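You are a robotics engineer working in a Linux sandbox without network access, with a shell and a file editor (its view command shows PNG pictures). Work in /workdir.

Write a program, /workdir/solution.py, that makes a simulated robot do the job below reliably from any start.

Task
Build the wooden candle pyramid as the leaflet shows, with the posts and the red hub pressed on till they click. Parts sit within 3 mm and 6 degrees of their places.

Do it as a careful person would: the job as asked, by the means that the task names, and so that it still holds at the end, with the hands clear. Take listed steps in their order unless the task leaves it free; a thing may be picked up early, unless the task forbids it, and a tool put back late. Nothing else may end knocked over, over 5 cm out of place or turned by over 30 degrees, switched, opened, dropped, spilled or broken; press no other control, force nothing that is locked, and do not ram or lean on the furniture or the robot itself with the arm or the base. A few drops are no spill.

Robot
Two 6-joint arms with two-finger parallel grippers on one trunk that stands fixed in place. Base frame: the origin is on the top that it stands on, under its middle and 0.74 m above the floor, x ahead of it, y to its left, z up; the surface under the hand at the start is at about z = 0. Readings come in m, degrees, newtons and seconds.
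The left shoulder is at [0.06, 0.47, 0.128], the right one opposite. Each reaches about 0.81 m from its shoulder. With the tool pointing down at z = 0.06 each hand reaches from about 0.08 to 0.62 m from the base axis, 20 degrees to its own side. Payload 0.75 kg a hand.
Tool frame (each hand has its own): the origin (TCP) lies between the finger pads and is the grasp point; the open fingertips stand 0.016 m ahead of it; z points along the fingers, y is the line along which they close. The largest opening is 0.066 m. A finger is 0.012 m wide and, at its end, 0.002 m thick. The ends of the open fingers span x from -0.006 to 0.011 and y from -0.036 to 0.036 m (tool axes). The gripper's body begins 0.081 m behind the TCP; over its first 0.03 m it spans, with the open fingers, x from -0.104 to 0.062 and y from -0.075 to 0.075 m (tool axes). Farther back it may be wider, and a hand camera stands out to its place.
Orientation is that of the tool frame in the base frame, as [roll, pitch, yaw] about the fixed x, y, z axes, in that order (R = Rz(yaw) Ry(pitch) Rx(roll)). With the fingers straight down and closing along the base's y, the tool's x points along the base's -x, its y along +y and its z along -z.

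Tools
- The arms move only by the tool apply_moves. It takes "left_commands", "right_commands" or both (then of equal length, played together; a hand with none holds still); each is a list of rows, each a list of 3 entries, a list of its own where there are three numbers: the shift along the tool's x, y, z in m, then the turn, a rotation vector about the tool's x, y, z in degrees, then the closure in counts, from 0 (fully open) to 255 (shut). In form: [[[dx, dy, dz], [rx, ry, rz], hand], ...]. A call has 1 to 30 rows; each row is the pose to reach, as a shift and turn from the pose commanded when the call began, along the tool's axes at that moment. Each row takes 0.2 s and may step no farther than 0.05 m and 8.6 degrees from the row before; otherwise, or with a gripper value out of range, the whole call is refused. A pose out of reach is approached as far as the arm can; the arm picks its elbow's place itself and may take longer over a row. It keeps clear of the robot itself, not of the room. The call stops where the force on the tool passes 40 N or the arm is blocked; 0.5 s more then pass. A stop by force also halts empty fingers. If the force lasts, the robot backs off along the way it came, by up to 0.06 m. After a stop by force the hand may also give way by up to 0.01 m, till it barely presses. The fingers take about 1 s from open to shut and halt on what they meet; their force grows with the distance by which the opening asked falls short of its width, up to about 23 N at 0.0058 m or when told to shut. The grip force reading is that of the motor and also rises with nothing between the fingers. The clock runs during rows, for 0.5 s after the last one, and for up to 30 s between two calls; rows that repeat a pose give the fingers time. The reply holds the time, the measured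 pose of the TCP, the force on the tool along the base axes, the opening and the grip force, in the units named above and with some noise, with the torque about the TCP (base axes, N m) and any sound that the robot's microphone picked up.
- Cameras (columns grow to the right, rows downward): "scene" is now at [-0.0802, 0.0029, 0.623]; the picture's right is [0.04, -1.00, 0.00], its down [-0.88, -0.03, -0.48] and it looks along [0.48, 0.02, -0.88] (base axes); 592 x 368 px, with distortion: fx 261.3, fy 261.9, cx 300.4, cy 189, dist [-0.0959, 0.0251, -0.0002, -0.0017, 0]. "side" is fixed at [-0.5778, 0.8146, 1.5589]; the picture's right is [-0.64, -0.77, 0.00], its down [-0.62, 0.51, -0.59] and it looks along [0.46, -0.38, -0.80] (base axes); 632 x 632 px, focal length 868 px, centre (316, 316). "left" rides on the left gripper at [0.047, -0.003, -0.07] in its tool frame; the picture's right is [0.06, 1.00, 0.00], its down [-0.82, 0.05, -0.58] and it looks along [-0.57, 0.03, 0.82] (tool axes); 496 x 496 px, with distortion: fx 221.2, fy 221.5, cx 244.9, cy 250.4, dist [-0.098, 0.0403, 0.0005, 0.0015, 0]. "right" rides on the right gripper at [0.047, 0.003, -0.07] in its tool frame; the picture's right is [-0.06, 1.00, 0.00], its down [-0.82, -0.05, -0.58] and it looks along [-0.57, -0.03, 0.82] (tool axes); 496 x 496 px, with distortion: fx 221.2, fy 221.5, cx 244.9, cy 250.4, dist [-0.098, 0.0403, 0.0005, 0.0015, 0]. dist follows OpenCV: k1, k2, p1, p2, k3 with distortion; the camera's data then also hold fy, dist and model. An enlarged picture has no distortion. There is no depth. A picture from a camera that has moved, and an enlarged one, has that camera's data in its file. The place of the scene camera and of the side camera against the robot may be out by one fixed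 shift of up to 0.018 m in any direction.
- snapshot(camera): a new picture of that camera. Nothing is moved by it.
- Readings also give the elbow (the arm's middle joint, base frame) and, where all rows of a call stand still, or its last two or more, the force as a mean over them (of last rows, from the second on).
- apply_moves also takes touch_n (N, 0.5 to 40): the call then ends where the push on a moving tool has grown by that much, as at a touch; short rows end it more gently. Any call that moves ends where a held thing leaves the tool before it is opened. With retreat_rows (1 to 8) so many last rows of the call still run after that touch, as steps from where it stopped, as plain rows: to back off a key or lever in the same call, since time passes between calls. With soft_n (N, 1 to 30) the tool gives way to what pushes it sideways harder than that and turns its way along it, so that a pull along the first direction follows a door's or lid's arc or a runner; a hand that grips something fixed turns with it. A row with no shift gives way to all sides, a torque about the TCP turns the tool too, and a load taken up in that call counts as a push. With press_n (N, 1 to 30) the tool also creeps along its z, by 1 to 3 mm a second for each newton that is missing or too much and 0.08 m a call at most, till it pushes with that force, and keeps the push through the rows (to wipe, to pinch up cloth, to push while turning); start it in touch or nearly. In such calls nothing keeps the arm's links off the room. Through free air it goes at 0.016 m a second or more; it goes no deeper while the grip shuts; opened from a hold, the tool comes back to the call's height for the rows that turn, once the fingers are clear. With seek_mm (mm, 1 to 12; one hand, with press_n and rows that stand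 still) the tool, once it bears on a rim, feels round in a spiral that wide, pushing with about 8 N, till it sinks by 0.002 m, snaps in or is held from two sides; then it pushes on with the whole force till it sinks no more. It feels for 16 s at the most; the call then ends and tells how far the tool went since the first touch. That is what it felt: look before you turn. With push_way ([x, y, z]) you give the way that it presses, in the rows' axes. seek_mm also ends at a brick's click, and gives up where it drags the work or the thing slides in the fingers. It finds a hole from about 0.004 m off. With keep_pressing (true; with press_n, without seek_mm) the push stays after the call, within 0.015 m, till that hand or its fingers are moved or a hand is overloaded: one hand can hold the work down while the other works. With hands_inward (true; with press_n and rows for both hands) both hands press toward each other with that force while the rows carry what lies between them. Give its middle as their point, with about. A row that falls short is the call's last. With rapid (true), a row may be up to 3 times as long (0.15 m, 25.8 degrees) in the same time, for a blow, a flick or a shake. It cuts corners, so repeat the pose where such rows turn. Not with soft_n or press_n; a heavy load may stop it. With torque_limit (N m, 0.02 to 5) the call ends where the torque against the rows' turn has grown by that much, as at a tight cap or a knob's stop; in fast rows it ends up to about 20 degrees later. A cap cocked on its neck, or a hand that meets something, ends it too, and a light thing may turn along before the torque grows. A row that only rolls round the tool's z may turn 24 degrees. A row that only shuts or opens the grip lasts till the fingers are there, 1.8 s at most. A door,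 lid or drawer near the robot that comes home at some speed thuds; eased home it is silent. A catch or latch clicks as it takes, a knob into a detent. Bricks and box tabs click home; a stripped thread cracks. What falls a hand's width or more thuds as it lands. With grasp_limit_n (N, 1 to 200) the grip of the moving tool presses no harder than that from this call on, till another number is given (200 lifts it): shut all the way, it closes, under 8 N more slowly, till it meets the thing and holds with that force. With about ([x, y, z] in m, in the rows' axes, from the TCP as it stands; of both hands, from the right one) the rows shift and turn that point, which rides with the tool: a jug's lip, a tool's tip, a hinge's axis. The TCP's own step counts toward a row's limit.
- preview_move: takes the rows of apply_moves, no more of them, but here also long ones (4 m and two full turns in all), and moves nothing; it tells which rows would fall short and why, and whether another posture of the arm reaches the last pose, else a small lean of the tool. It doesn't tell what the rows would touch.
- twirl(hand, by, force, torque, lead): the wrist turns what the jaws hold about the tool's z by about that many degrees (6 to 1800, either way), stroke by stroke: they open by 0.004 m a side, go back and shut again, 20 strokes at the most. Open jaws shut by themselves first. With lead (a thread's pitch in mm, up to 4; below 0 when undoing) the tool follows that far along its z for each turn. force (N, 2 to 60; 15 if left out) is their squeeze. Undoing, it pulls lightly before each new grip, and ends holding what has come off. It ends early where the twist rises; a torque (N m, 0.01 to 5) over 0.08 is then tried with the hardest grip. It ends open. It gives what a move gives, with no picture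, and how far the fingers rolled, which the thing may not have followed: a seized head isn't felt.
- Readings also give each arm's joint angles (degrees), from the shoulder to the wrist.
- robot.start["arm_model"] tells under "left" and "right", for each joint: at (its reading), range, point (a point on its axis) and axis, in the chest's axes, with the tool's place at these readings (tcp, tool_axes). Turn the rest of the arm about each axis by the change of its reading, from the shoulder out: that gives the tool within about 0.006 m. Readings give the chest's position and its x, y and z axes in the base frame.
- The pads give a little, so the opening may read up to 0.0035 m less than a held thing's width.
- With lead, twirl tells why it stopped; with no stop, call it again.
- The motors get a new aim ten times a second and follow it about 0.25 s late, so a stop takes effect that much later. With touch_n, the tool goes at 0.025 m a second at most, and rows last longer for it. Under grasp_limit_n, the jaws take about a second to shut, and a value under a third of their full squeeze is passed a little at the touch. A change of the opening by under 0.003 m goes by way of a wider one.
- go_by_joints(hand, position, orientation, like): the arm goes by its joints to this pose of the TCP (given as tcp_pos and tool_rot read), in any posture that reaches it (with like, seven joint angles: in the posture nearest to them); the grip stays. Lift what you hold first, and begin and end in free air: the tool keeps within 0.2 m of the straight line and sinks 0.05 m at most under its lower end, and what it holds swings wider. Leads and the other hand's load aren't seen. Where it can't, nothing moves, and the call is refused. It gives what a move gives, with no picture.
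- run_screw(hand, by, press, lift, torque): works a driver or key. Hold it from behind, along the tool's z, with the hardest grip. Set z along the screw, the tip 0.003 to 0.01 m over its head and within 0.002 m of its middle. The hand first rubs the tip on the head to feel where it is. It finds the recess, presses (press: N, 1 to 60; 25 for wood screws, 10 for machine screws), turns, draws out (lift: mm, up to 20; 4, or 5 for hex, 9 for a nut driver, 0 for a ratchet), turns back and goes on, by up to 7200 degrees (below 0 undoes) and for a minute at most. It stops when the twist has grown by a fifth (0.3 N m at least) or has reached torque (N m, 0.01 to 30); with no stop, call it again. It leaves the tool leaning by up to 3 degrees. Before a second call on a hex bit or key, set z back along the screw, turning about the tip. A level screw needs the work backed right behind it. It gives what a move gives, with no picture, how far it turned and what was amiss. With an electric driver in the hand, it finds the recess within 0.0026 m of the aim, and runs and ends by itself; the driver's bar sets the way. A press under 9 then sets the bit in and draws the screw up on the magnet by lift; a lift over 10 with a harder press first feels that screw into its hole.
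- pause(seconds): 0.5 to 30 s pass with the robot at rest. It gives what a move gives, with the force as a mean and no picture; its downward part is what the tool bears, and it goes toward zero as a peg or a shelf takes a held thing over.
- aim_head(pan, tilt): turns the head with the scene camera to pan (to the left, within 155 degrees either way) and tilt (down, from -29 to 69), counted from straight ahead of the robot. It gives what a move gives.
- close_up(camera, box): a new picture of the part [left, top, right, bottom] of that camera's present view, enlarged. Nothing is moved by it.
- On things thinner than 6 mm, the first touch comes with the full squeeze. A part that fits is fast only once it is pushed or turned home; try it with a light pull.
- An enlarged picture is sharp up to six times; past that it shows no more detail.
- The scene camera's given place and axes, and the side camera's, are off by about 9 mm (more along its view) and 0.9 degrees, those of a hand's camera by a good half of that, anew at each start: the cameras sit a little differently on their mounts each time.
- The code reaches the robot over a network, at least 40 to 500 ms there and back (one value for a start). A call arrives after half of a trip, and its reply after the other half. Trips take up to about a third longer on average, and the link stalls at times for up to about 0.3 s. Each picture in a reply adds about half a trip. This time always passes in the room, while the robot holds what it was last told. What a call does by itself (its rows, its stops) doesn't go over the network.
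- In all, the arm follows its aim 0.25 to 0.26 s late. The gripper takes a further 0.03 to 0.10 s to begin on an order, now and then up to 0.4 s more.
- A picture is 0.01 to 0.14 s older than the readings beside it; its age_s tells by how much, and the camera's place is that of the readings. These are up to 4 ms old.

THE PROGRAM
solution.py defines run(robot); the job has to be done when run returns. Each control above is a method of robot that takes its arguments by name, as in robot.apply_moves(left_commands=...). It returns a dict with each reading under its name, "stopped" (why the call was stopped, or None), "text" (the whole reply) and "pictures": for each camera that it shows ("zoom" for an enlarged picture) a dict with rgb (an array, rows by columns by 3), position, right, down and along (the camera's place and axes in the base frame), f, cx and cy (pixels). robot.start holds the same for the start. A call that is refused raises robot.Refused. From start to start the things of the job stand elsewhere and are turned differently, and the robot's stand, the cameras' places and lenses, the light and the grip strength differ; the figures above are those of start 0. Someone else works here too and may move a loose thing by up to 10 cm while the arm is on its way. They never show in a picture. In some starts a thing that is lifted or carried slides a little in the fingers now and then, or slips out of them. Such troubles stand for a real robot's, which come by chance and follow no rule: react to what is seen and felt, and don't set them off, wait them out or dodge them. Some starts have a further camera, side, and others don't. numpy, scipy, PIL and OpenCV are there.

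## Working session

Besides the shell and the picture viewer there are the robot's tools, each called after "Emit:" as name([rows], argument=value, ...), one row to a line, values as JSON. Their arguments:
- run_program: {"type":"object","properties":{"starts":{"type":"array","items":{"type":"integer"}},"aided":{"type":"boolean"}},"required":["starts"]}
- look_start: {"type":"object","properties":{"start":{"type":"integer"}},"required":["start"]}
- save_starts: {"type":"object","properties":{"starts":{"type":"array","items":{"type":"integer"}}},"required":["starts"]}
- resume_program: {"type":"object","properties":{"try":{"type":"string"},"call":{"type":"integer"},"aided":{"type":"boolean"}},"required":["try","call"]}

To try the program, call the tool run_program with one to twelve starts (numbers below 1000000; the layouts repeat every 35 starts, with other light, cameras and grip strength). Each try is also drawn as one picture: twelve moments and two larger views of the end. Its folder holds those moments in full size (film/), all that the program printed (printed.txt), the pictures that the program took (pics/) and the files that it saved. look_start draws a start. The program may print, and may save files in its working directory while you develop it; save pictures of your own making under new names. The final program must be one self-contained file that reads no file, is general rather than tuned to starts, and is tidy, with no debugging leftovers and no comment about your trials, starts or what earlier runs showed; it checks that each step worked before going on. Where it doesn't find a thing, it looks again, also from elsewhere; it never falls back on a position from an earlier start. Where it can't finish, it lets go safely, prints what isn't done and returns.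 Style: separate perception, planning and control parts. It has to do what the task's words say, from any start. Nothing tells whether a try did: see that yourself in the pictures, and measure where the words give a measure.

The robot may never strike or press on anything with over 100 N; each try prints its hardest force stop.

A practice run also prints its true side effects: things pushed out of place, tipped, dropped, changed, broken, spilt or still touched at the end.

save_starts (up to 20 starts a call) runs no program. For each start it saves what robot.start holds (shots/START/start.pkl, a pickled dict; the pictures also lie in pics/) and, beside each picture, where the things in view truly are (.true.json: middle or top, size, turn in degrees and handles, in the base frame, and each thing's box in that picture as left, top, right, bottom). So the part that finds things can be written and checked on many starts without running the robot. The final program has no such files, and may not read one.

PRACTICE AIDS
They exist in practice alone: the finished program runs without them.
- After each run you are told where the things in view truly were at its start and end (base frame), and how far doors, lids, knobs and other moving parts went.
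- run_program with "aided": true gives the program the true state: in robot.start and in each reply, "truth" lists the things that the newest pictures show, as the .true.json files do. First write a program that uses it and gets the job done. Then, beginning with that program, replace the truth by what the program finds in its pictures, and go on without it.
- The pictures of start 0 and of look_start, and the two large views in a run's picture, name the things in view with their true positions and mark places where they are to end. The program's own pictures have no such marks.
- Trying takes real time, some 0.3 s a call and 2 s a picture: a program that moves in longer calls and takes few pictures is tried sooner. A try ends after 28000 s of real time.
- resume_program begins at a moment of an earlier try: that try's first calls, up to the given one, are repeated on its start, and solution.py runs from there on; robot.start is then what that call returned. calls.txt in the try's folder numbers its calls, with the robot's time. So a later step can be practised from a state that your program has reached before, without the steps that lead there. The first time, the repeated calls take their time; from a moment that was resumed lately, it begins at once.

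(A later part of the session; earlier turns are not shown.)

```bash
cd /workdir; cat src/m_control.py src/n_skills.py
```

```text
# ======================================================================================
# Control: the link to the robot, and the hands
# ======================================================================================

class Setback(Exception):
    """A step did not go as planned."""


class Rig:
    """Every call goes through here, so that the belief follows the readings."""

    def __init__(self, robot):
        self.robot, self.belief, self.reading, self.clicks = robot, Belief(), robot.start, 0
        self.hands = {name: Hand(self, name) for name in SIDES}
        picture = robot.start['pictures']['scene']
        mast = Body(self.belief).put(None, np.eye(4), (8, 8, 8, 0.1, 0.1, 0.1))
        self.head = Camera(self.belief, 'scene', picture).put(mast, np.eye(4), (6, 6, 9, 1, 1, 1))
        self.head.link = camera_frame(picture)

    def call(self, name, **arguments):
        try:
            reply = getattr(self.robot, name)(**arguments)
        except self.robot.Refused as refusal:
            raise Setback(f'{name} was refused: {refusal}') from refusal
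        self.clicks += any(sound in reply['text'] for sound in ('heard: snap', 'heard: click'))
        if 'left_tcp_pos' in reply:
            self.reading = reply
            for hand in self.hands.values():
                hand.follow(hand.read_pose())
        return reply


class Hand(Body):
    """One gripper. Poses given to it are true ones; it allows for offsets, sag and friction."""

    FULL_GAP = 66
    WANDER = (0.5, 0.5, 0.5, 0.2, 0.2, 0.2)
    RUN_UP = np.array([0, 0.8, 0.8, 0, 0, 0])

    def __init__(self, rig, name):
        super().__init__(rig.belief)
        self.rig, self.name, self.kinematics = rig, name, Kinematics(SIDES[name])
        self.parking = np.array([-8.0 * SIDES[name], -8, 72, 0, 100, 0])
        self.arm = Linkage(rig.belief, self.kinematics)
        self.put(self.arm, np.eye(4), self.WANDER)
        self.link = shift(0.9, 0.2, 0.9)
        self.follow(self.read_pose())
        picture = rig.reading['pictures'][name]
        self.camera = Camera(rig.belief, name, picture).put(self, np.eye(4), (5, 5, 5, 0.5, 0.5, 0.5))
        self.camera.link = inverse(self.read_pose()) @ camera_frame(picture)
        self.drag, self.learnt = np.zeros(6), np.zeros((2, 6))
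        self.order, self.adrift, self.closure, self.load = self.read_pose(), True, 0, None

    def read(self, what):
        return np.array(self.rig.reading[f'{self.name}_{what}'], float)

    def read_pose(self):
        return pose(Rotation.from_euler('xyz', self.read('tool_rot'), degrees=True).as_matrix(), 1000 * self.read('tcp_pos'))

    @property
    def gap(self):
        return round(1000 * float(self.read('finger_gap')), 1)

    @property
    def opening(self):
        """The gap that was last asked for."""
        return self.FULL_GAP * (1 - self.closure / 255)

    def follow(self, read_pose):
        joints = self.kinematics.solve(read_pose, False)
        self.fade(np.exp(-max(np.abs(joints - self.arm.joints).max() - 0.2, 0) / 25), self.WANDER)
        self.arm.joints = joints

    def joints(self):
        """The posture in which an ideal arm would hold the tool where this one does."""
        return self.kinematics.solve(self.world(), False)

    def shapes(self):
        tool = self.world()
        frames = self.kinematics.frames(self.arm.joints + self.arm.offsets)
        return [(make_fingers(round(2 * self.gap) / 2), tool), (PALM, tool), *zip(LINKS, frames)]

    def take_over(self):
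        """Makes the commanded pose a known one: the present. Only in free air."""
        self.order = self.kinematics.forward(self.arm.joints - self.lag(self.arm.joints))
        self.rig.call('go_by_joints', hand=self.name, position=list(self.order[:3, 3] / 1000),
                      orientation=list(Rotation.from_matrix(self.order[:3, :3]).as_euler('xyz', degrees=True)),
                      like=list(self.read('joint angles')))
        self.adrift = False

    def send(self, orders):
        """Plays commanded poses, as the motors read them."""
        for first in range(0, len(orders), 30):
            steps = [difference(self.order, order) for order in orders[first:first + 30]]
            rows = [[list(step[:3] / 1000), list(step[3:]), self.closure] for step in steps]
            reply = self.rig.call('apply_moves', **{f'{self.name}_commands': rows})
            self.order = orders[first + len(rows) - 1]
            if reply['stopped']:
                self.order, self.adrift = self.read_pose(), True
                raise Setback(f'the {self.name} arm was stopped: {reply["stopped"]}')

    def lag(self, joints):
        """How far from its aim each joint rests, through sag and the friction of its last motion."""
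        lever = norm((carry(self.kinematics.forward(joints), -110 * Z) - self.kinematics.shoulder)[:2]) / 1000
        sag, friction = np.array([(0, 2.2 * lever, 0.47, 0, 0.1, 0), (0.12, 0.2 + 1.25 * lever, 0.52, 0.16, 0.16, 0.17)])
        return sag - friction * self.drag + (self.learnt * (1 + np.outer((1, -1), self.drag)) / 2).sum(0)

    def motor_joints(self, tool):
        """What the joints read when the true tool is at this pose."""
        return self.kinematics.solve(tool @ inverse(self.link @ self.frame), False) - self.arm.offsets

    def lead(self, postures):
        """The aims that bring the joints through these readings."""
        aims = []
        for last, joints in zip([self.arm.joints] + postures, postures):
            self.drag = np.clip(self.drag + (joints - last) / 0.12, -1, 1)
            aims.append(joints - self.lag(joints))
        return aims

    def play(self, aims):
        orders = [self.order]
        for aim in aims:
            step = difference(orders[-1], self.kinematics.forward(aim))
            count = int(max(norm(step[:3]) / 48, norm(step[3:]) / 8.3)) + 1
            orders += [nudge(orders[-1], step * (k + 1) / count) for k in range(count)]
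        self.send(orders[1:])

    def move(self, postures, rate=0.3, keep=False):
        """Goes through these postures in free air, and learns from where it comes to rest.

        The joints marked in keep return to the aims that they have, so that friction holds them."""
        aim, drag = self.kinematics.solve(self.order, False), self.drag
        aims = [np.where(keep, aim + joints - postures[-1], new) for joints, new in zip(postures, self.lead(postures))]
        self.drag = np.where(keep, drag, self.drag)
        self.play(aims + aims[-1:])
        miss = np.where(keep, 0, np.clip(self.arm.joints - postures[-1], -1, 1))
        self.learnt = self.learnt + rate * miss * (np.outer((1, -1), self.drag) > 0.5)

    def approach(self, tool, way, keep=False):
        """Comes to the pose along this way, with a run-up that takes up the big joints' friction."""
        goal = self.motor_joints(tool)
        change = goal - self.motor_joints(moved(tool, -way))
        start = goal - np.where(change < -0.3 * self.RUN_UP, -1, 1) * np.maximum(np.abs(change), self.RUN_UP)
        self.move([start, start, goal], 0.4, keep)

    def stroke(self, way, stride=5):
        """Shifts the command straight on, perhaps into contact; joints with no part in it stay put."""
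        now = self.world()
        lead = self.kinematics.solve(self.order, False) - self.motor_joints(now)
        shares = np.linspace(0, 1, int(norm(way) / stride) + 2)[1:]
        aims = [lead + self.motor_joints(moved(now, way * share)) for share in shares]
        self.play(aims + aims[-1:])

    def line(self, tool, stride):
        start = self.world()
        step = difference(start, tool)
        count = int(max(norm(step[:3]), 4 * norm(step[3:])) / stride) + 1
        return [nudge(start, step * (k + 1) / count) for k in range(count)]

    def glide(self, tool, stride=12):
        self.move([self.motor_joints(step) for step in self.line(tool, stride)])

    def travel(self, postures):
        """Follows a route, easing in and out of each leg."""
        tools, last = [], self.joints()
        for joints in postures:
            count = int(max(joint_travel(joints - last) / 30, np.abs(joints - last).max() / 6)) + 2
            shares = np.arange(1, count + 1) / count
            tools += [self.kinematics.forward(last + (joints - last) * share)
                      for share in shares - 0.06 * np.sin(2 * np.pi * shares)]
            last = joints
        self.move([self.motor_joints(tool) for tool in tools], 0.15)

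    def set_gap(self, gap):
        closure = int(np.clip(round(255 * (1 - gap / self.FULL_GAP)), 0, 255))
        if closure != self.closure:
            self.closure = closure
            self.send([self.order] * (2 + int(abs(gap - self.gap) / 12)))

    def relax(self):
        """Takes the push off the tool."""
        self.play(self.lead([self.arm.joints]) * 2)


# ======================================================================================
# Control: the skills. Each checks its outcome and raises a Setback if it is not as planned.
# ======================================================================================

class Worker:
    # Doubts about a part in the hand, as shifts and turns of the tool.
    GRASPED, CARRIED, SLID = (1.2, 1, 1.2, 2, 3, 2), (0.3, 0.1, 0.3, 0.2, 0.6, 0.2), (3, 1, 3, 3, 7, 3)
    LET_GO = (1.5, 1.5, 3, 3, 3, 3)
    SIDEWAYS_JOINTS = np.array([1, 0, 0, 1, 0, 1], bool)

    def __init__(self, rig, scene, eyes, planner):
        self.rig, self.scene, self.eyes, self.planner = rig, scene, eyes, planner

    # ---- Getting about

    def travel(self, hand, joints, margin=14):
        route = self.planner.roadway(hand).route(hand.joints(), joints, margin)
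        if route is None:
            raise Setback(f'the {hand.name} arm has no free way')
        hand.travel(route)
        if hand.load:
            hand.load.loosen(self.CARRIED, np.eye(4))

    def go(self, hand, tool, margin=14):
        self.travel(hand, hand.kinematics.solve(tool, False), margin)

    def park(self, *hands):
        for hand in hands:
            if np.abs(hand.joints() - hand.parking).max() > 8:
                self.travel(hand, hand.parking)

    def back_off(self, hand):
        """After a setback: finds out whether the load is still there, and draws back into free air."""
        if hand.load:
            hand.relax()
            if hand.gap < 3:
                self.scene.forget(hand.load)
                hand.load = None
            elif any(seat.holds(hand.load) for seat in self.scene.free()):
                self.let_go(hand)
        if self.planner.roadway(hand).room(hand.joints()) < 8:
            hand.stroke(Z * (rim_height(hand.load.kind) + 25) if hand.load else -STAND_OFF * hand.world()[:3, 2], 8)
        if hand.adrift:
            hand.take_over()

    # ---- Taking a part

    def reach_for(self, move):
        """Brings the open fingers round the part, looking at it twice on the way."""
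        hand, part = move.hand, move.part
        planned = part.world() @ move.hold
        hand.set_gap(min(move.grip.gap, hand.opening))
        self.go(hand, planned @ shift(z=-STAND_OFF))
        hand.set_gap(move.grip.gap)
        if not self.eyes.look(hand.camera, part):
            self.scene.forget(part)
            raise Setback(f'the {part.kind.name} is not where it was')
        tool = part.world() @ move.hold
        if self.planner.space(hand, move.grip.gap, part, leeway=2).room_along(tool, -STAND_OFF * tool[:3, 2]) < 0:
            raise Setback(f'there is no room to take the {part.kind.name} this way')
        if norm(difference(planned, tool)) > 8:
            self.go(hand, tool @ shift(z=-STAND_OFF))
        hand.approach(tool @ shift(z=-18), 14 * tool[:3, 2])
        self.eyes.look(hand.camera, part)
        hand.stroke((part.world() @ move.hold)[:3, 3] - hand.world()[:3, 3])

    def pick(self, move):
        hand, part = move.hand, move.part
        self.reach_for(move)
        hand.set_gap(0)
        if hand.gap < 3:
            self.scene.forget(part)
            hand.set_gap(move.grip.gap)
            raise Setback(f'the fingers missed the {part.kind.name}')
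        hand.load = part.put(hand, inverse(hand.world()) @ part.world(), self.GRASPED, np.eye(4))
        part.slack = (self.SLID, np.eye(4))
        hand.glide(moved(hand.world(), Z * LIFT), 8)
        self.check_load(hand, self.eyes.frame(hand.camera, [part]), squarings(part.kind, move.hold))

    def check_load(self, hand, view, changes=(np.eye(4),)):
        if hand.gap < 3 or not self.eyes.measure(hand.camera, view, hand.load, changes):
            raise Setback(f'the {hand.load.kind.name} is not in the hand as it should be')

    # ---- Fitting it

    def watch(self, hand, seat, turning=False):
        """Measures the load and what it is to go onto in one picture."""
        beside = [thing for thing in self.scene.pyramid() if seat.kind is CROSSBAR and thing.kind in (TURNTABLE, POST)]
        view = self.eyes.frame(hand.camera, [hand.load, seat.parent, *beside])
        self.check_load(hand, view)
        turning = turning and seat.kind in (SNOWMAN, VANE)
        if not (self.eyes.measure_turning if turning else self.eyes.measure)(hand.camera, view, seat.parent):
            raise Setback(f'the {seat.parent.kind.name} is not where it was')
        for thing in beside:
            self.eyes.measure(hand.camera, view, thing)

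    def miss(self, hand, seat, offset=0 * Z):
        """How the load lies against its seat: shifts and turns, along and across the arm and up."""
        part, axes = hand.load.world(), rot(Z * hand.arm.joints[0])
        goal = moved(seat.nearest(part), offset)
        return np.r_[(part[:3, 3] - goal[:3, 3]) @ axes, rotvec(part @ inverse(goal)) @ axes]

    def line_up(self, hand, seat, offset, run_up):
        """Approaches the place just over the seat again and again, till the load is in line."""
        aim, keep = HANDLING[seat.kind].aim, False
        for attempt in range(10):
            hand.approach(moved(seat.nearest(hand.load.world()), offset) @ inverse(hand.load.frame), -run_up * Z, keep)
            if attempt == 0:
                self.watch(hand, seat)
            along, across, up, roll, pitch, yaw = np.abs(self.miss(hand, seat, offset))
            sideways = across < aim and roll < 1.5 and yaw < (0.5 if seat.kind is CROSSBAR else 1.5)
            if sideways and along < 1.2 * aim and pitch < 1.5 and up < 3:
                break
            keep = self.SIDEWAYS_JOINTS & sideways

    def enter(self, hand, seat, rim, offset=0 * Z, run_up=14):
        """Lowers the load past the rim. Where it bears on the rim, it tries again, later a little to the side."""
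        for attempt in range(7):
            aside = heading(100 * attempt) * 0.8 * (attempt > 2)
            self.line_up(hand, seat, offset + aside + Z * (rim + 4.5), run_up)
            hand.stroke(-Z * (self.miss(hand, seat)[2] - rim + 6))
            if self.miss(hand, seat)[2] < rim - 2.5:
                return
            hand.load.loosen(self.CARRIED, np.eye(4))
            if seat.kind in (SNOWMAN, VANE):
                hand.relax()
                hand.stroke(Z * (run_up + 4))
                self.watch(hand, seat, True)
        raise Setback(f'the {seat.kind.name} would not go in')

    def press_home(self, hand, seat):
        clicks = self.rig.clicks
        try:
            hand.stroke(-Z * (self.miss(hand, seat)[2] + 2))
            for _ in range(10 if HANDLING[seat.kind].clicks else 3):
                if self.rig.clicks > clicks or not HANDLING[seat.kind].clicks and self.miss(hand, seat)[2] < 1:
                    break
                hand.stroke(-3 * Z)
        finally:
            seat.clicked = self.rig.clicks > clicks

    def fit(self, hand, seat, frame):
        kind, height = seat.kind, rim_height(seat.kind)
        self.go(hand, moved(frame, Z * (height + 27)) @ inverse(hand.load.frame))
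        self.watch(hand, seat, True)
        if norm(difference(frame, seat.nearest(frame))) > 15:
            raise Setback(f'the seat for the {kind.name} has moved')
        if kind is CROSSBAR:
            tip = carry(self.scene.one(TURNTABLE).world(), Z * SHAFT_TOP)
            self.enter(hand, seat, height, (tip - seat.world()[:3, 3]) * (1, 1, 0))
            hand.glide(moved(seat.nearest(frame), Z * 28) @ inverse(hand.load.frame), 6)
        self.enter(hand, seat, HANDLING[kind].rim, run_up=10 if kind is CROSSBAR else 14)
        self.press_home(hand, seat)
        if not seat.clicked:
            self.watch(hand, seat)
        if not seat.clicked and not seat.holds(hand.load):
            raise Setback(f'the {kind.name} did not go home')
        self.let_go(hand, seat)

    def set_down(self, hand, frame):
        part = hand.load
        self.go(hand, moved(frame, Z * LIFT) @ inverse(part.frame))
        self.check_load(hand, self.eyes.frame(hand.camera, [part]))
        hand.approach(moved(frame, Z * 10) @ inverse(part.frame), -14 * Z)
        hand.stroke(-Z * (carry(part.world(), part.kind.cloud)[:, 2].min() + 2.5), 4)
        self.let_go(hand)

    # ---- Letting go

    def let_go(self, hand, seat=None):
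        """Opens the fingers, draws back and looks where the part has stayed."""
        part, gap = hand.load, self.planner.held_grip(hand).gap
        hand.relax()
        part.put(None, seat.nearest(part.world()) if seat else part.world(), self.LET_GO)
        seat, hand.load = self.scene.settle(part, self.LET_GO), None
        hand.set_gap(gap)
        self.withdraw(hand, part, seat is not None and part.kind is VANE)

    def crank(self, move):
        self.reach_for(move)
        self.withdraw(move.hand, move.part, True)

    def withdraw(self, hand, part, cranking):
        """Draws the open fingers off the part. Cranking, they first swing the rotor round by it."""
        tools = self.planner.swing(hand, moved(hand.world(), Z), part.kind)[1] if cranking else []
        if tools:
            rotor, before = self.scene.one(TURNTABLE), hand.world()
            hand.move([hand.motor_joints(tool) for tool in tools], 0.15)
            rotor.change(spin(rotvec(hand.world() @ inverse(before))[2]))
        hand.glide(hand.world() @ shift(z=-STAND_OFF), 10)
        on_rotor = part.parent is not None and part.kind in (SNOWMAN, VANE)
        view = self.eyes.frame(hand.camera, [part] + [part.parent] * on_rotor)
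        if on_rotor:
            self.eyes.measure_turning(hand.camera, view, part.parent)
        if not self.eyes.measure(hand.camera, view, part):
            self.scene.forget(part)
            raise Setback(f'the {part.kind.name} did not stay where it was put')
        self.scene.settle(part, (0.5, 0.5, 0.5, 1, 1, 1))
```

```bash
cd /workdir; cat src/o_job.py dev/trace.py dev/dry.py dev/x3.py dev/lib.py
```

```text
# ======================================================================================
# The job
# ======================================================================================

class Job:
    """Works through the leaflet, always from what is known now, and looks again after every setback."""

    MOST_MOVES, MOST_SETBACKS, TILT = 80, 30, 63

    def __init__(self, robot):
        self.rig = Rig(robot)
        self.scene = Scene(self.rig)
        self.eyes, self.planner = Eyes(self.rig, self.scene), Planner(self.scene)
        self.survey = Survey(self.rig, self.scene, self.eyes)
        self.worker = Worker(self.rig, self.scene, self.eyes, self.planner)
        self.hands = list(self.rig.hands.values())
        self.move, self.fumbles = None, 0

    def prepare(self):
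        """Clears the view, finds everything, and brings the hands' cameras and the head's into agreement."""
        for hand in self.hands:
            hand.take_over()
            hand.travel([hand.parking])
        self.rig.call('aim_head', pan=0, tilt=self.TILT)
        view = self.survey.overview(self.rig.head)
        self.survey.map_table(view)
        self.survey.sweep(self.rig.head, view)
        base = self.scene.one(BASE)
        for hand in self.hands:
            self.eyes.find_mount(hand)
            for turn in (45, 0, -45):
                tool = self.planner.outlook(hand, base.world()[:3, 3], turn)
                if tool is not None:
                    self.worker.go(hand, tool, 25)
                    self.eyes.look(hand.camera, base)
            self.worker.park(hand)
        self.survey.map_table(self.survey.overview(self.rig.head))

    def find_lost(self):
        """Looks with the head, straight ahead and to both sides, and then with the hands."""
        self.worker.park(*self.hands)
        for pan in (0, 35, -35):
            self.rig.call('aim_head', pan=pan, tilt=self.TILT)
            if self.survey.sweep(self.rig.head, self.survey.overview(self.rig.head)):
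                break
        self.rig.call('aim_head', pan=0, tilt=self.TILT)

    def take_next(self, kind):
        self.survey.review()
        if self.scene.lost():
            self.find_lost()
        self.move = self.planner.next_move(kind) or self.planner.cranking(kind)
        if self.move is None:
            raise Setback(f'no {kind.name} can be brought to its place')
        self.worker.park(*(hand for hand in self.hands if hand is not self.move.hand))
        self.fumbles = 0
        if self.move.part.parent is None:
            self.worker.pick(self.move)
        else:
            self.worker.crank(self.move)

    def put_load(self, hand, kind):
        place = self.planner.seat_for(hand) if hand.load.kind is kind and self.fumbles < 3 else None
        if place:
            return self.worker.fit(hand, *place)
        spot = self.planner.spot_for(hand, self.move.spot)
        if spot is None:
            raise Setback(f'there is no place to put the {hand.load.kind.name}')
        return self.worker.set_down(hand, spot)

    def advance(self):
        kind = self.scene.free()[0].kind
        loaded = [hand for hand in self.hands if hand.load]
        if loaded:
            self.put_load(loaded[0], kind)
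        else:
            self.take_next(kind)

    def run(self):
        self.prepare()
        setbacks, upset = 0, False
        for _ in range(self.MOST_MOVES):
            try:
                for hand in self.hands if upset else ():
                    self.worker.back_off(hand)
                upset = False
                if not self.scene.free():
                    break
                self.advance()
            except Setback as setback:
                print(f'Setback: {setback}.')
                setbacks, upset, self.fumbles = setbacks + 1, True, self.fumbles + 1
                if self.move:
                    self.planner.grudges[self.move.hand, self.move.grip] += 1.5
                if setbacks > self.MOST_SETBACKS:
                    break
        self.worker.park(*self.hands)
        missing = collections.Counter(seat.kind.name for seat in self.scene.free())
        print('Not done: ' + ', '.join(f'{count} x {name}' for name, count in missing.items()) if missing else 'The pyramid is built.')


def run(robot):
    Job(robot).run()


# ---------------------------------------------------------------- development tracing (not in the final file)
import os, time, traceback, pickle
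np.set_printoptions(precision=2, suppress=True, linewidth=220)
LOG = open('log.txt', 'w'); T00 = time.time(); ST = dict(call=0, fit=0, t=0.0, truth=[]); CPU = collections.Counter()
def log(*a): print(f'[{ST["call"]}|{ST["t"]:.0f}]', *a, file=LOG, flush=True)
def patch(cls, name):
    def deco(f):
        old = getattr(cls, name)
        def new(self, *a, **k): return f(old, self, *a, **k)
        setattr(cls, name, new)
    return deco
def timed(cls, name):
    @patch(cls, name)
    def _(old, self, *a, **k):
        t = time.process_time()
        try: return old(self, *a, **k)
        finally: CPU[name] += time.process_time() - t
def pz(f): return f'{f[:3,3].round(1)} yaw {yaw_of(f):.0f} tilt {tilt_of(f):.1f}'
@patch(Rig, 'call')
def _(old, self, name, **k):
    r = old(self, name, **k); ST['call'] += 1; ST['t'] = r.get('time', ST['t'])
    if r.get('truth'): ST['truth'] = r['truth']
    extra = [l for l in r['text'].split('\n') if l and not l.startswith(('left', 'right', 'time', 'chest', 'head'))]
    if extra and name != 'close_up': log('  TEXT', extra, r.get('stopped'))
    return r
FITS = []
@patch(Eyes, 'fit')
def _(old, self, camera, view, body, change=np.eye(4)):
    prior = self.belief.between(camera, body)[0]; f = old(self, camera, view, body, change); FITS.append((f, difference(prior, f.frame))); return f
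@patch(Eyes, 'measure')
def _(old, self, camera, view, body, *a):
    FITS.clear(); ok = old(self, camera, view, body, *a); ST['fit'] += 1
    f, d = max(FITS, key=lambda e: e[0].merit())
    log(f'  fit {ST["fit"]} {camera.name} {body.kind.name} {"ok" if ok else "FAIL"} sup', '/'.join(f'{e[0].support:.2f}' for e in FITS), f'n {f.count:.0f} sur {f.surprise:.1f}', d)
    os.makedirs('fits', exist_ok=True); im = view.rgb.copy()
    for p in Outline(view, body.kind.solid, f.frame, self.others(camera, body), count=400).pixels:
        cv2.circle(im, tuple(np.round(p * 16).astype(int)), 10, (0, 255, 255), -1, cv2.LINE_AA, 4)
    cv2.putText(im, f'{body.kind.name} {f.support:.2f}', (4, 44), 0, 0.6, (255, 255, 0), 2)
    cv2.imwrite(f'fits/{ST["fit"]:03d}.jpg', im[:, :, ::-1], [1, 85])
    return ok
@patch(Eyes, 'measure_turning')
def _(old, self, camera, view, body):
    y = yaw_of(body.world()); ok = old(self, camera, view, body); log(f'  turned {body.kind.name} by {wrap(yaw_of(body.world()) - y):.1f}'); return ok
@patch(Eyes, 'find_mount')
def _(old, self, hand):
    ok = old(self, hand); log('mount', hand.name, ok, difference(np.eye(4), hand.camera.frame)); return ok
def state(hand): return f'F {hand.read("ft_force")} gap {hand.gap} q {hand.arm.joints.round(0)}'
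@patch(Worker, 'travel')
def _(old, self, hand, joints, *a):
    sp = self.planner.roadway(hand); log(f'travel {hand.name} to', hand.kinematics.forward(joints)[:3, 3].round(), joints.round(), f'room {sp.room(hand.joints()):.1f} {sp.room(joints):.1f}')
    return old(self, hand, joints, *a)
@patch(Worker, 'pick')
def _(old, self, move):
    g = move.grip; log(f'===== PICK {move.part.kind.name} {move.hand.name} cost {move.cost:.1f} grip {HANDLING[move.part.kind].grips.index(g)} spare {g.spare} at', pz(move.part.world()), 'spot' if move.spot is not None else '')
    old(self, move); log('  in hand', difference(move.hold, inverse(move.part.frame)), state(move.hand))
@patch(Worker, 'reach_for')
def _(old, self, move):
    old(self, move); log('  grasp miss', difference(move.part.world() @ move.hold, move.hand.world()), state(move.hand))
@patch(Worker, 'crank')
def _(old, self, move): log('===== CRANK', move.hand.name); old(self, move)
@patch(Worker, 'fit')
def _(old, self, hand, seat, frame): log('----- FIT', seat.kind.name, hand.name, pz(frame)); old(self, hand, seat, frame)
@patch(Worker, 'set_down')
def _(old, self, hand, frame): log('----- SET DOWN', hand.load.kind.name, pz(frame)); old(self, hand, frame)
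@patch(Worker, 'line_up')
def _(old, self, hand, seat, offset, run_up):
    n = ST['call']; ST['seat'] = seat; old(self, hand, seat, offset, run_up); log(f'  lined up in {ST["call"] - n - 1}', self.miss(hand, seat, offset))
@patch(Hand, 'stroke')
def _(old, self, way, *a):
    old(self, way, *a)
    if self.load: log(f'  stroke {way[2]:.1f}', JOB.worker.miss(self, ST['seat']) if ST.get('seat') and ST['seat'].kind is self.load.kind else '', state(self))
@patch(Worker, 'withdraw')
def _(old, self, hand, part, cranking):
    ST['seat'] = None; old(self, hand, part, cranking); seat = [s for s in self.scene.seats if s.part is part]
    log('  LEFT', part.kind.name, 'seated ' + str(difference(seat[0].nearest(part.world()), part.world())) if seat else 'loose ' + pz(part.world()))
    near = [t for t in ST['truth'] if part.kind.name in t['name']]
    if near:
        t = min(near, key=lambda t: norm(np.array(t['centre']) * 1000 - carry(part.world(), part.kind.solid.bounds()[0]))); log('  TRUTH', np.array(t['centre']) * 1000, t['yaw'], t['tilt'], 'believed', pz(part.world()))
@patch(Planner, 'swing')
def _(old, self, *a):
    r = old(self, *a); log(f'  swing gain {r[0]:.0f} by {5 * len(r[1])}'); return r
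@patch(Scene, 'forget')
def _(old, self, thing): log('  FORGET', thing.kind.name, pz(thing.world())); old(self, thing)
@patch(Survey, 'confirm')
def _(old, self, camera, thing, frame):
    ok = old(self, camera, thing, frame)
    if ok: log('  FOUND', thing.kind.name, pz(thing.world()))
    return ok
@patch(Setback, '__init__')
def _(old, self, *a): log('!!!!! SETBACK', *a); old(self, *a)
@patch(Job, 'prepare')
def _(old, self):
    old(self); log('prepared; lost', [t.kind.name for t in self.scene.lost()], 'offsets', *(h.arm.offsets for h in self.hands), 'table', self.scene.table)
    for t in ST['truth']:
        if 'base' in t['name']: log('  base error', self.scene.one(BASE).world()[:2, 3] - np.array(t['centre'][:2]) * 1000)
for c, n in ((Planner, 'next_move'), (Planner, 'spot_for'), (Planner, 'seat_for'), (Space, 'route'), (Eyes, 'measure'), (Eyes, 'measure_turning'), (Survey, 'search')): timed(c, n)
def run(robot):
    global JOB
    try:
        JOB = Job(robot); JOB.run()
    except Exception:
        log('CRASH', traceback.format_exc()); raise
    finally:
        log('END free', [s.kind.name for s in JOB.scene.free()], 'real', round(time.time() - T00), 'cpu', round(time.process_time()), {k: round(v) for k, v in CPU.items()})
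exec(open('/workdir/dev/lib.py').read()); exec(open('/workdir/dev/fake.py').read())
def world(i):
    r=FakeRobot(i); rig=Rig(r); scene=Scene(rig); F=pickle.load(open(f'/workdir/data/found{i}.pkl','rb'))
    b=[t for t in truth_of(i) if t['name']=='pyramid base'][0]; d=(np.array(b['centre'])*1000-[f for n,f in F if n=='base'][0][:3,3])*(1,1,0)
    for n,f in F[:-1]:
        t=[t for t in scene.lost() if t.kind.name==n][0]; t.put(None,moved(f,d),np.zeros(6)); scene.found.add(t)
    low,high=F[-1][1]; scene.table=(low+d,high+d); scene.room=[(make_room(low+d,high+d,(1,0,0,1)),np.eye(4))]
    return rig,scene
def goto(P,h,T,out,margin=14):
    q=T if T.shape==(6,) else h.kinematics.solve(T,False); t=time.time(); w=P.roadway(h).route(h.joints(),q,margin); RT[0]+=time.time()-t
    if w is None: out.append('**NOROUTE**')
    h.arm.joints=q
def gap(rig,h,g): rig.reading[h.name+'_finger_gap']=g/1000
RT=[0]
if __name__=='__main__':
  for i in map(int,sys.argv[1:]):
    rig,scene=world(i); P=Planner(scene); out=[]; t0=time.time(); RT[0]=0
    for h in rig.hands.values():
        h.arm.joints=h.parking
    for h in rig.hands.values():
        for turn in (45,0,-45):
            T=P.outlook(h,scene.one(BASE).world()[:3,3],turn)
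            goto(P,h,T,out,25) if T is not None else out.append('**NOLOOK**')
        goto(P,h,h.parking,out)
    n=0
    while scene.free() and n<40:
        n+=1; kind=scene.free()[0].kind; m=P.next_move(kind) or P.cranking(kind)
        if m is None: out.append(f'**{kind.name} NONE**'); break
        h=m.hand
        for o in rig.hands.values():
            if o is not h and o.arm.joints is not o.parking: goto(P,o,o.parking,out)
        gap(rig,h,min(h.gap,m.grip.gap)); T=m.part.world()@m.hold; goto(P,h,T@shift(z=-45),out); tag='@'; seat=None
        if m.part.parent is None:
            h.arm.joints=h.kinematics.solve(moved(T,Z*35)); h.load=m.part.put(h,inverse(m.hold),np.zeros(6)); gap(rig,h,{VANE:8,SNOWMAN:21.5,CROSSBAR:21.5}.get(kind,13))
            place=P.seat_for(h); tag=''
            if place: seat,F=place; seat.clicked=True; rise=rim_height(kind)+27
            else: F=P.spot_for(h,m.spot); rise=35; tag='>'
            goto(P,h,moved(F,Z*rise)@m.hold,out); T=F@m.hold; g=P.held_grip(h).gap
            m.part.put(None,F,np.zeros(6)); seat=scene.settle(m.part,np.zeros(6)); h.load=None; gap(rig,h,g)
        if tag=='@' or seat and kind is VANE:
            tools=P.swing(h,T,kind)[1]
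            if tools: a=rotvec(tools[-1]@inverse(T))[2]; scene.one(TURNTABLE).change(spin(a-np.sign(a)*8)); T=tools[-1]; tag+=f'~{a:.0f}'
        h.arm.joints=h.kinematics.solve(T@shift(z=-45))
        out.append(f'{kind.name[:3]}{h.name[0].upper()}{m.cost:.0f}{tag}')
    print(i,' '.join(out),f'| {time.time()-t0:.0f}s routes {RT[0]:.0f}s',flush=True)
import sys; A=sys.argv[1:]; __name__='x'
exec(open('/workdir/dev/dry.py').read())
_r=Space.route
def route(self,start,goal,margin=14,g=0):
    t=time.time(); w=_r(self,start,goal,margin,g)
    if w is None or time.time()-t>2: print('route',w and len(w),f'{time.time()-t:.1f}s',start.round(),goal.round(),round(self.room(start),1),round(self.room(goal),1))
    return w
Space.route=route
src=open('/workdir/dev/dry.py').read(); exec(src[src.index("if __name__"):].replace("__name__=='__main__'","1"))
if scene.free():
    print([(t.world()[:3,3],yaw_of(t.world()),tilt_of(t.world())) for t in scene.loose(kind)], scene.one(BASE).world()[:3,3],[yaw_of(s.world()) for s in scene.free()])
    print([(c,a[0].name) for c,_,a in P.best_of_each(list(P.picks(kind)))],[(c,a[0].name) for c,_,a in P.best_of_each(list(P.fittings(kind)))])
import glob, pickle, time, sys, os, json
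for _f in sorted(glob.glob('/workdir/src/*.py')):
    exec(compile(open(_f).read(), _f, 'exec'))
np.set_printoptions(precision=2, suppress=True, linewidth=200)
def tile(ims, path, size=330, cols=4):
    out=[]
    for im in ims:
        s=size/max(im.shape[:2]); im=cv2.resize(im,None,fx=s,fy=s,interpolation=cv2.INTER_AREA if s<1 else cv2.INTER_CUBIC)
        c=np.zeros((size,size,3),np.uint8); c[:min(size,im.shape[0]),:min(size,im.shape[1])]=im[:size,:size]; out.append(c)
    cols=min(cols,len(out))
    while len(out)%cols: out.append(out[0]*0)
    cv2.imwrite(path,np.vstack([np.hstack(out[i:i+cols]) for i in range(0,len(out),cols)])[:,:,::-1])
def draw(view, bodies, im=None, colour=(0,255,255), others=(), text=None):
    im=view.rgb.copy() if im is None else im
    for solid,frame in bodies:
        o=Outline(view,solid,frame,others,count=600)
        for p in o.pixels: cv2.circle(im,tuple(np.round(p*16).astype(int)),10,colour,-1,cv2.LINE_AA,4)
    if text: cv2.putText(im,text,(4,18),0,0.6,(255,255,0),2)
    return im
def cam_of(p): 
    u,_,vt=np.linalg.svd(np.c_[p['right'],p['down'],p['along']]); return pose(u@vt,np.array(p['position'])*1000)
def tool_of(r,h): return pose(Rotation.from_euler('xyz',r[h+'_tool_rot'],degrees=True).as_matrix(),np.array(r[h+'_tcp_pos'])*1000)
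def truth_of(i):
    T={}
    for c in ('scene','side','left','right'):
        p=f'/workdir/shots/{i}/pics/000_{c}.true.json'
        if os.path.exists(p):
            j=json.load(open(p)); j=j if isinstance(j,list) else j.get('things',j)
            for t in j: T[(t['name'],tuple(t['centre']))]=t
    return list(T.values())
```

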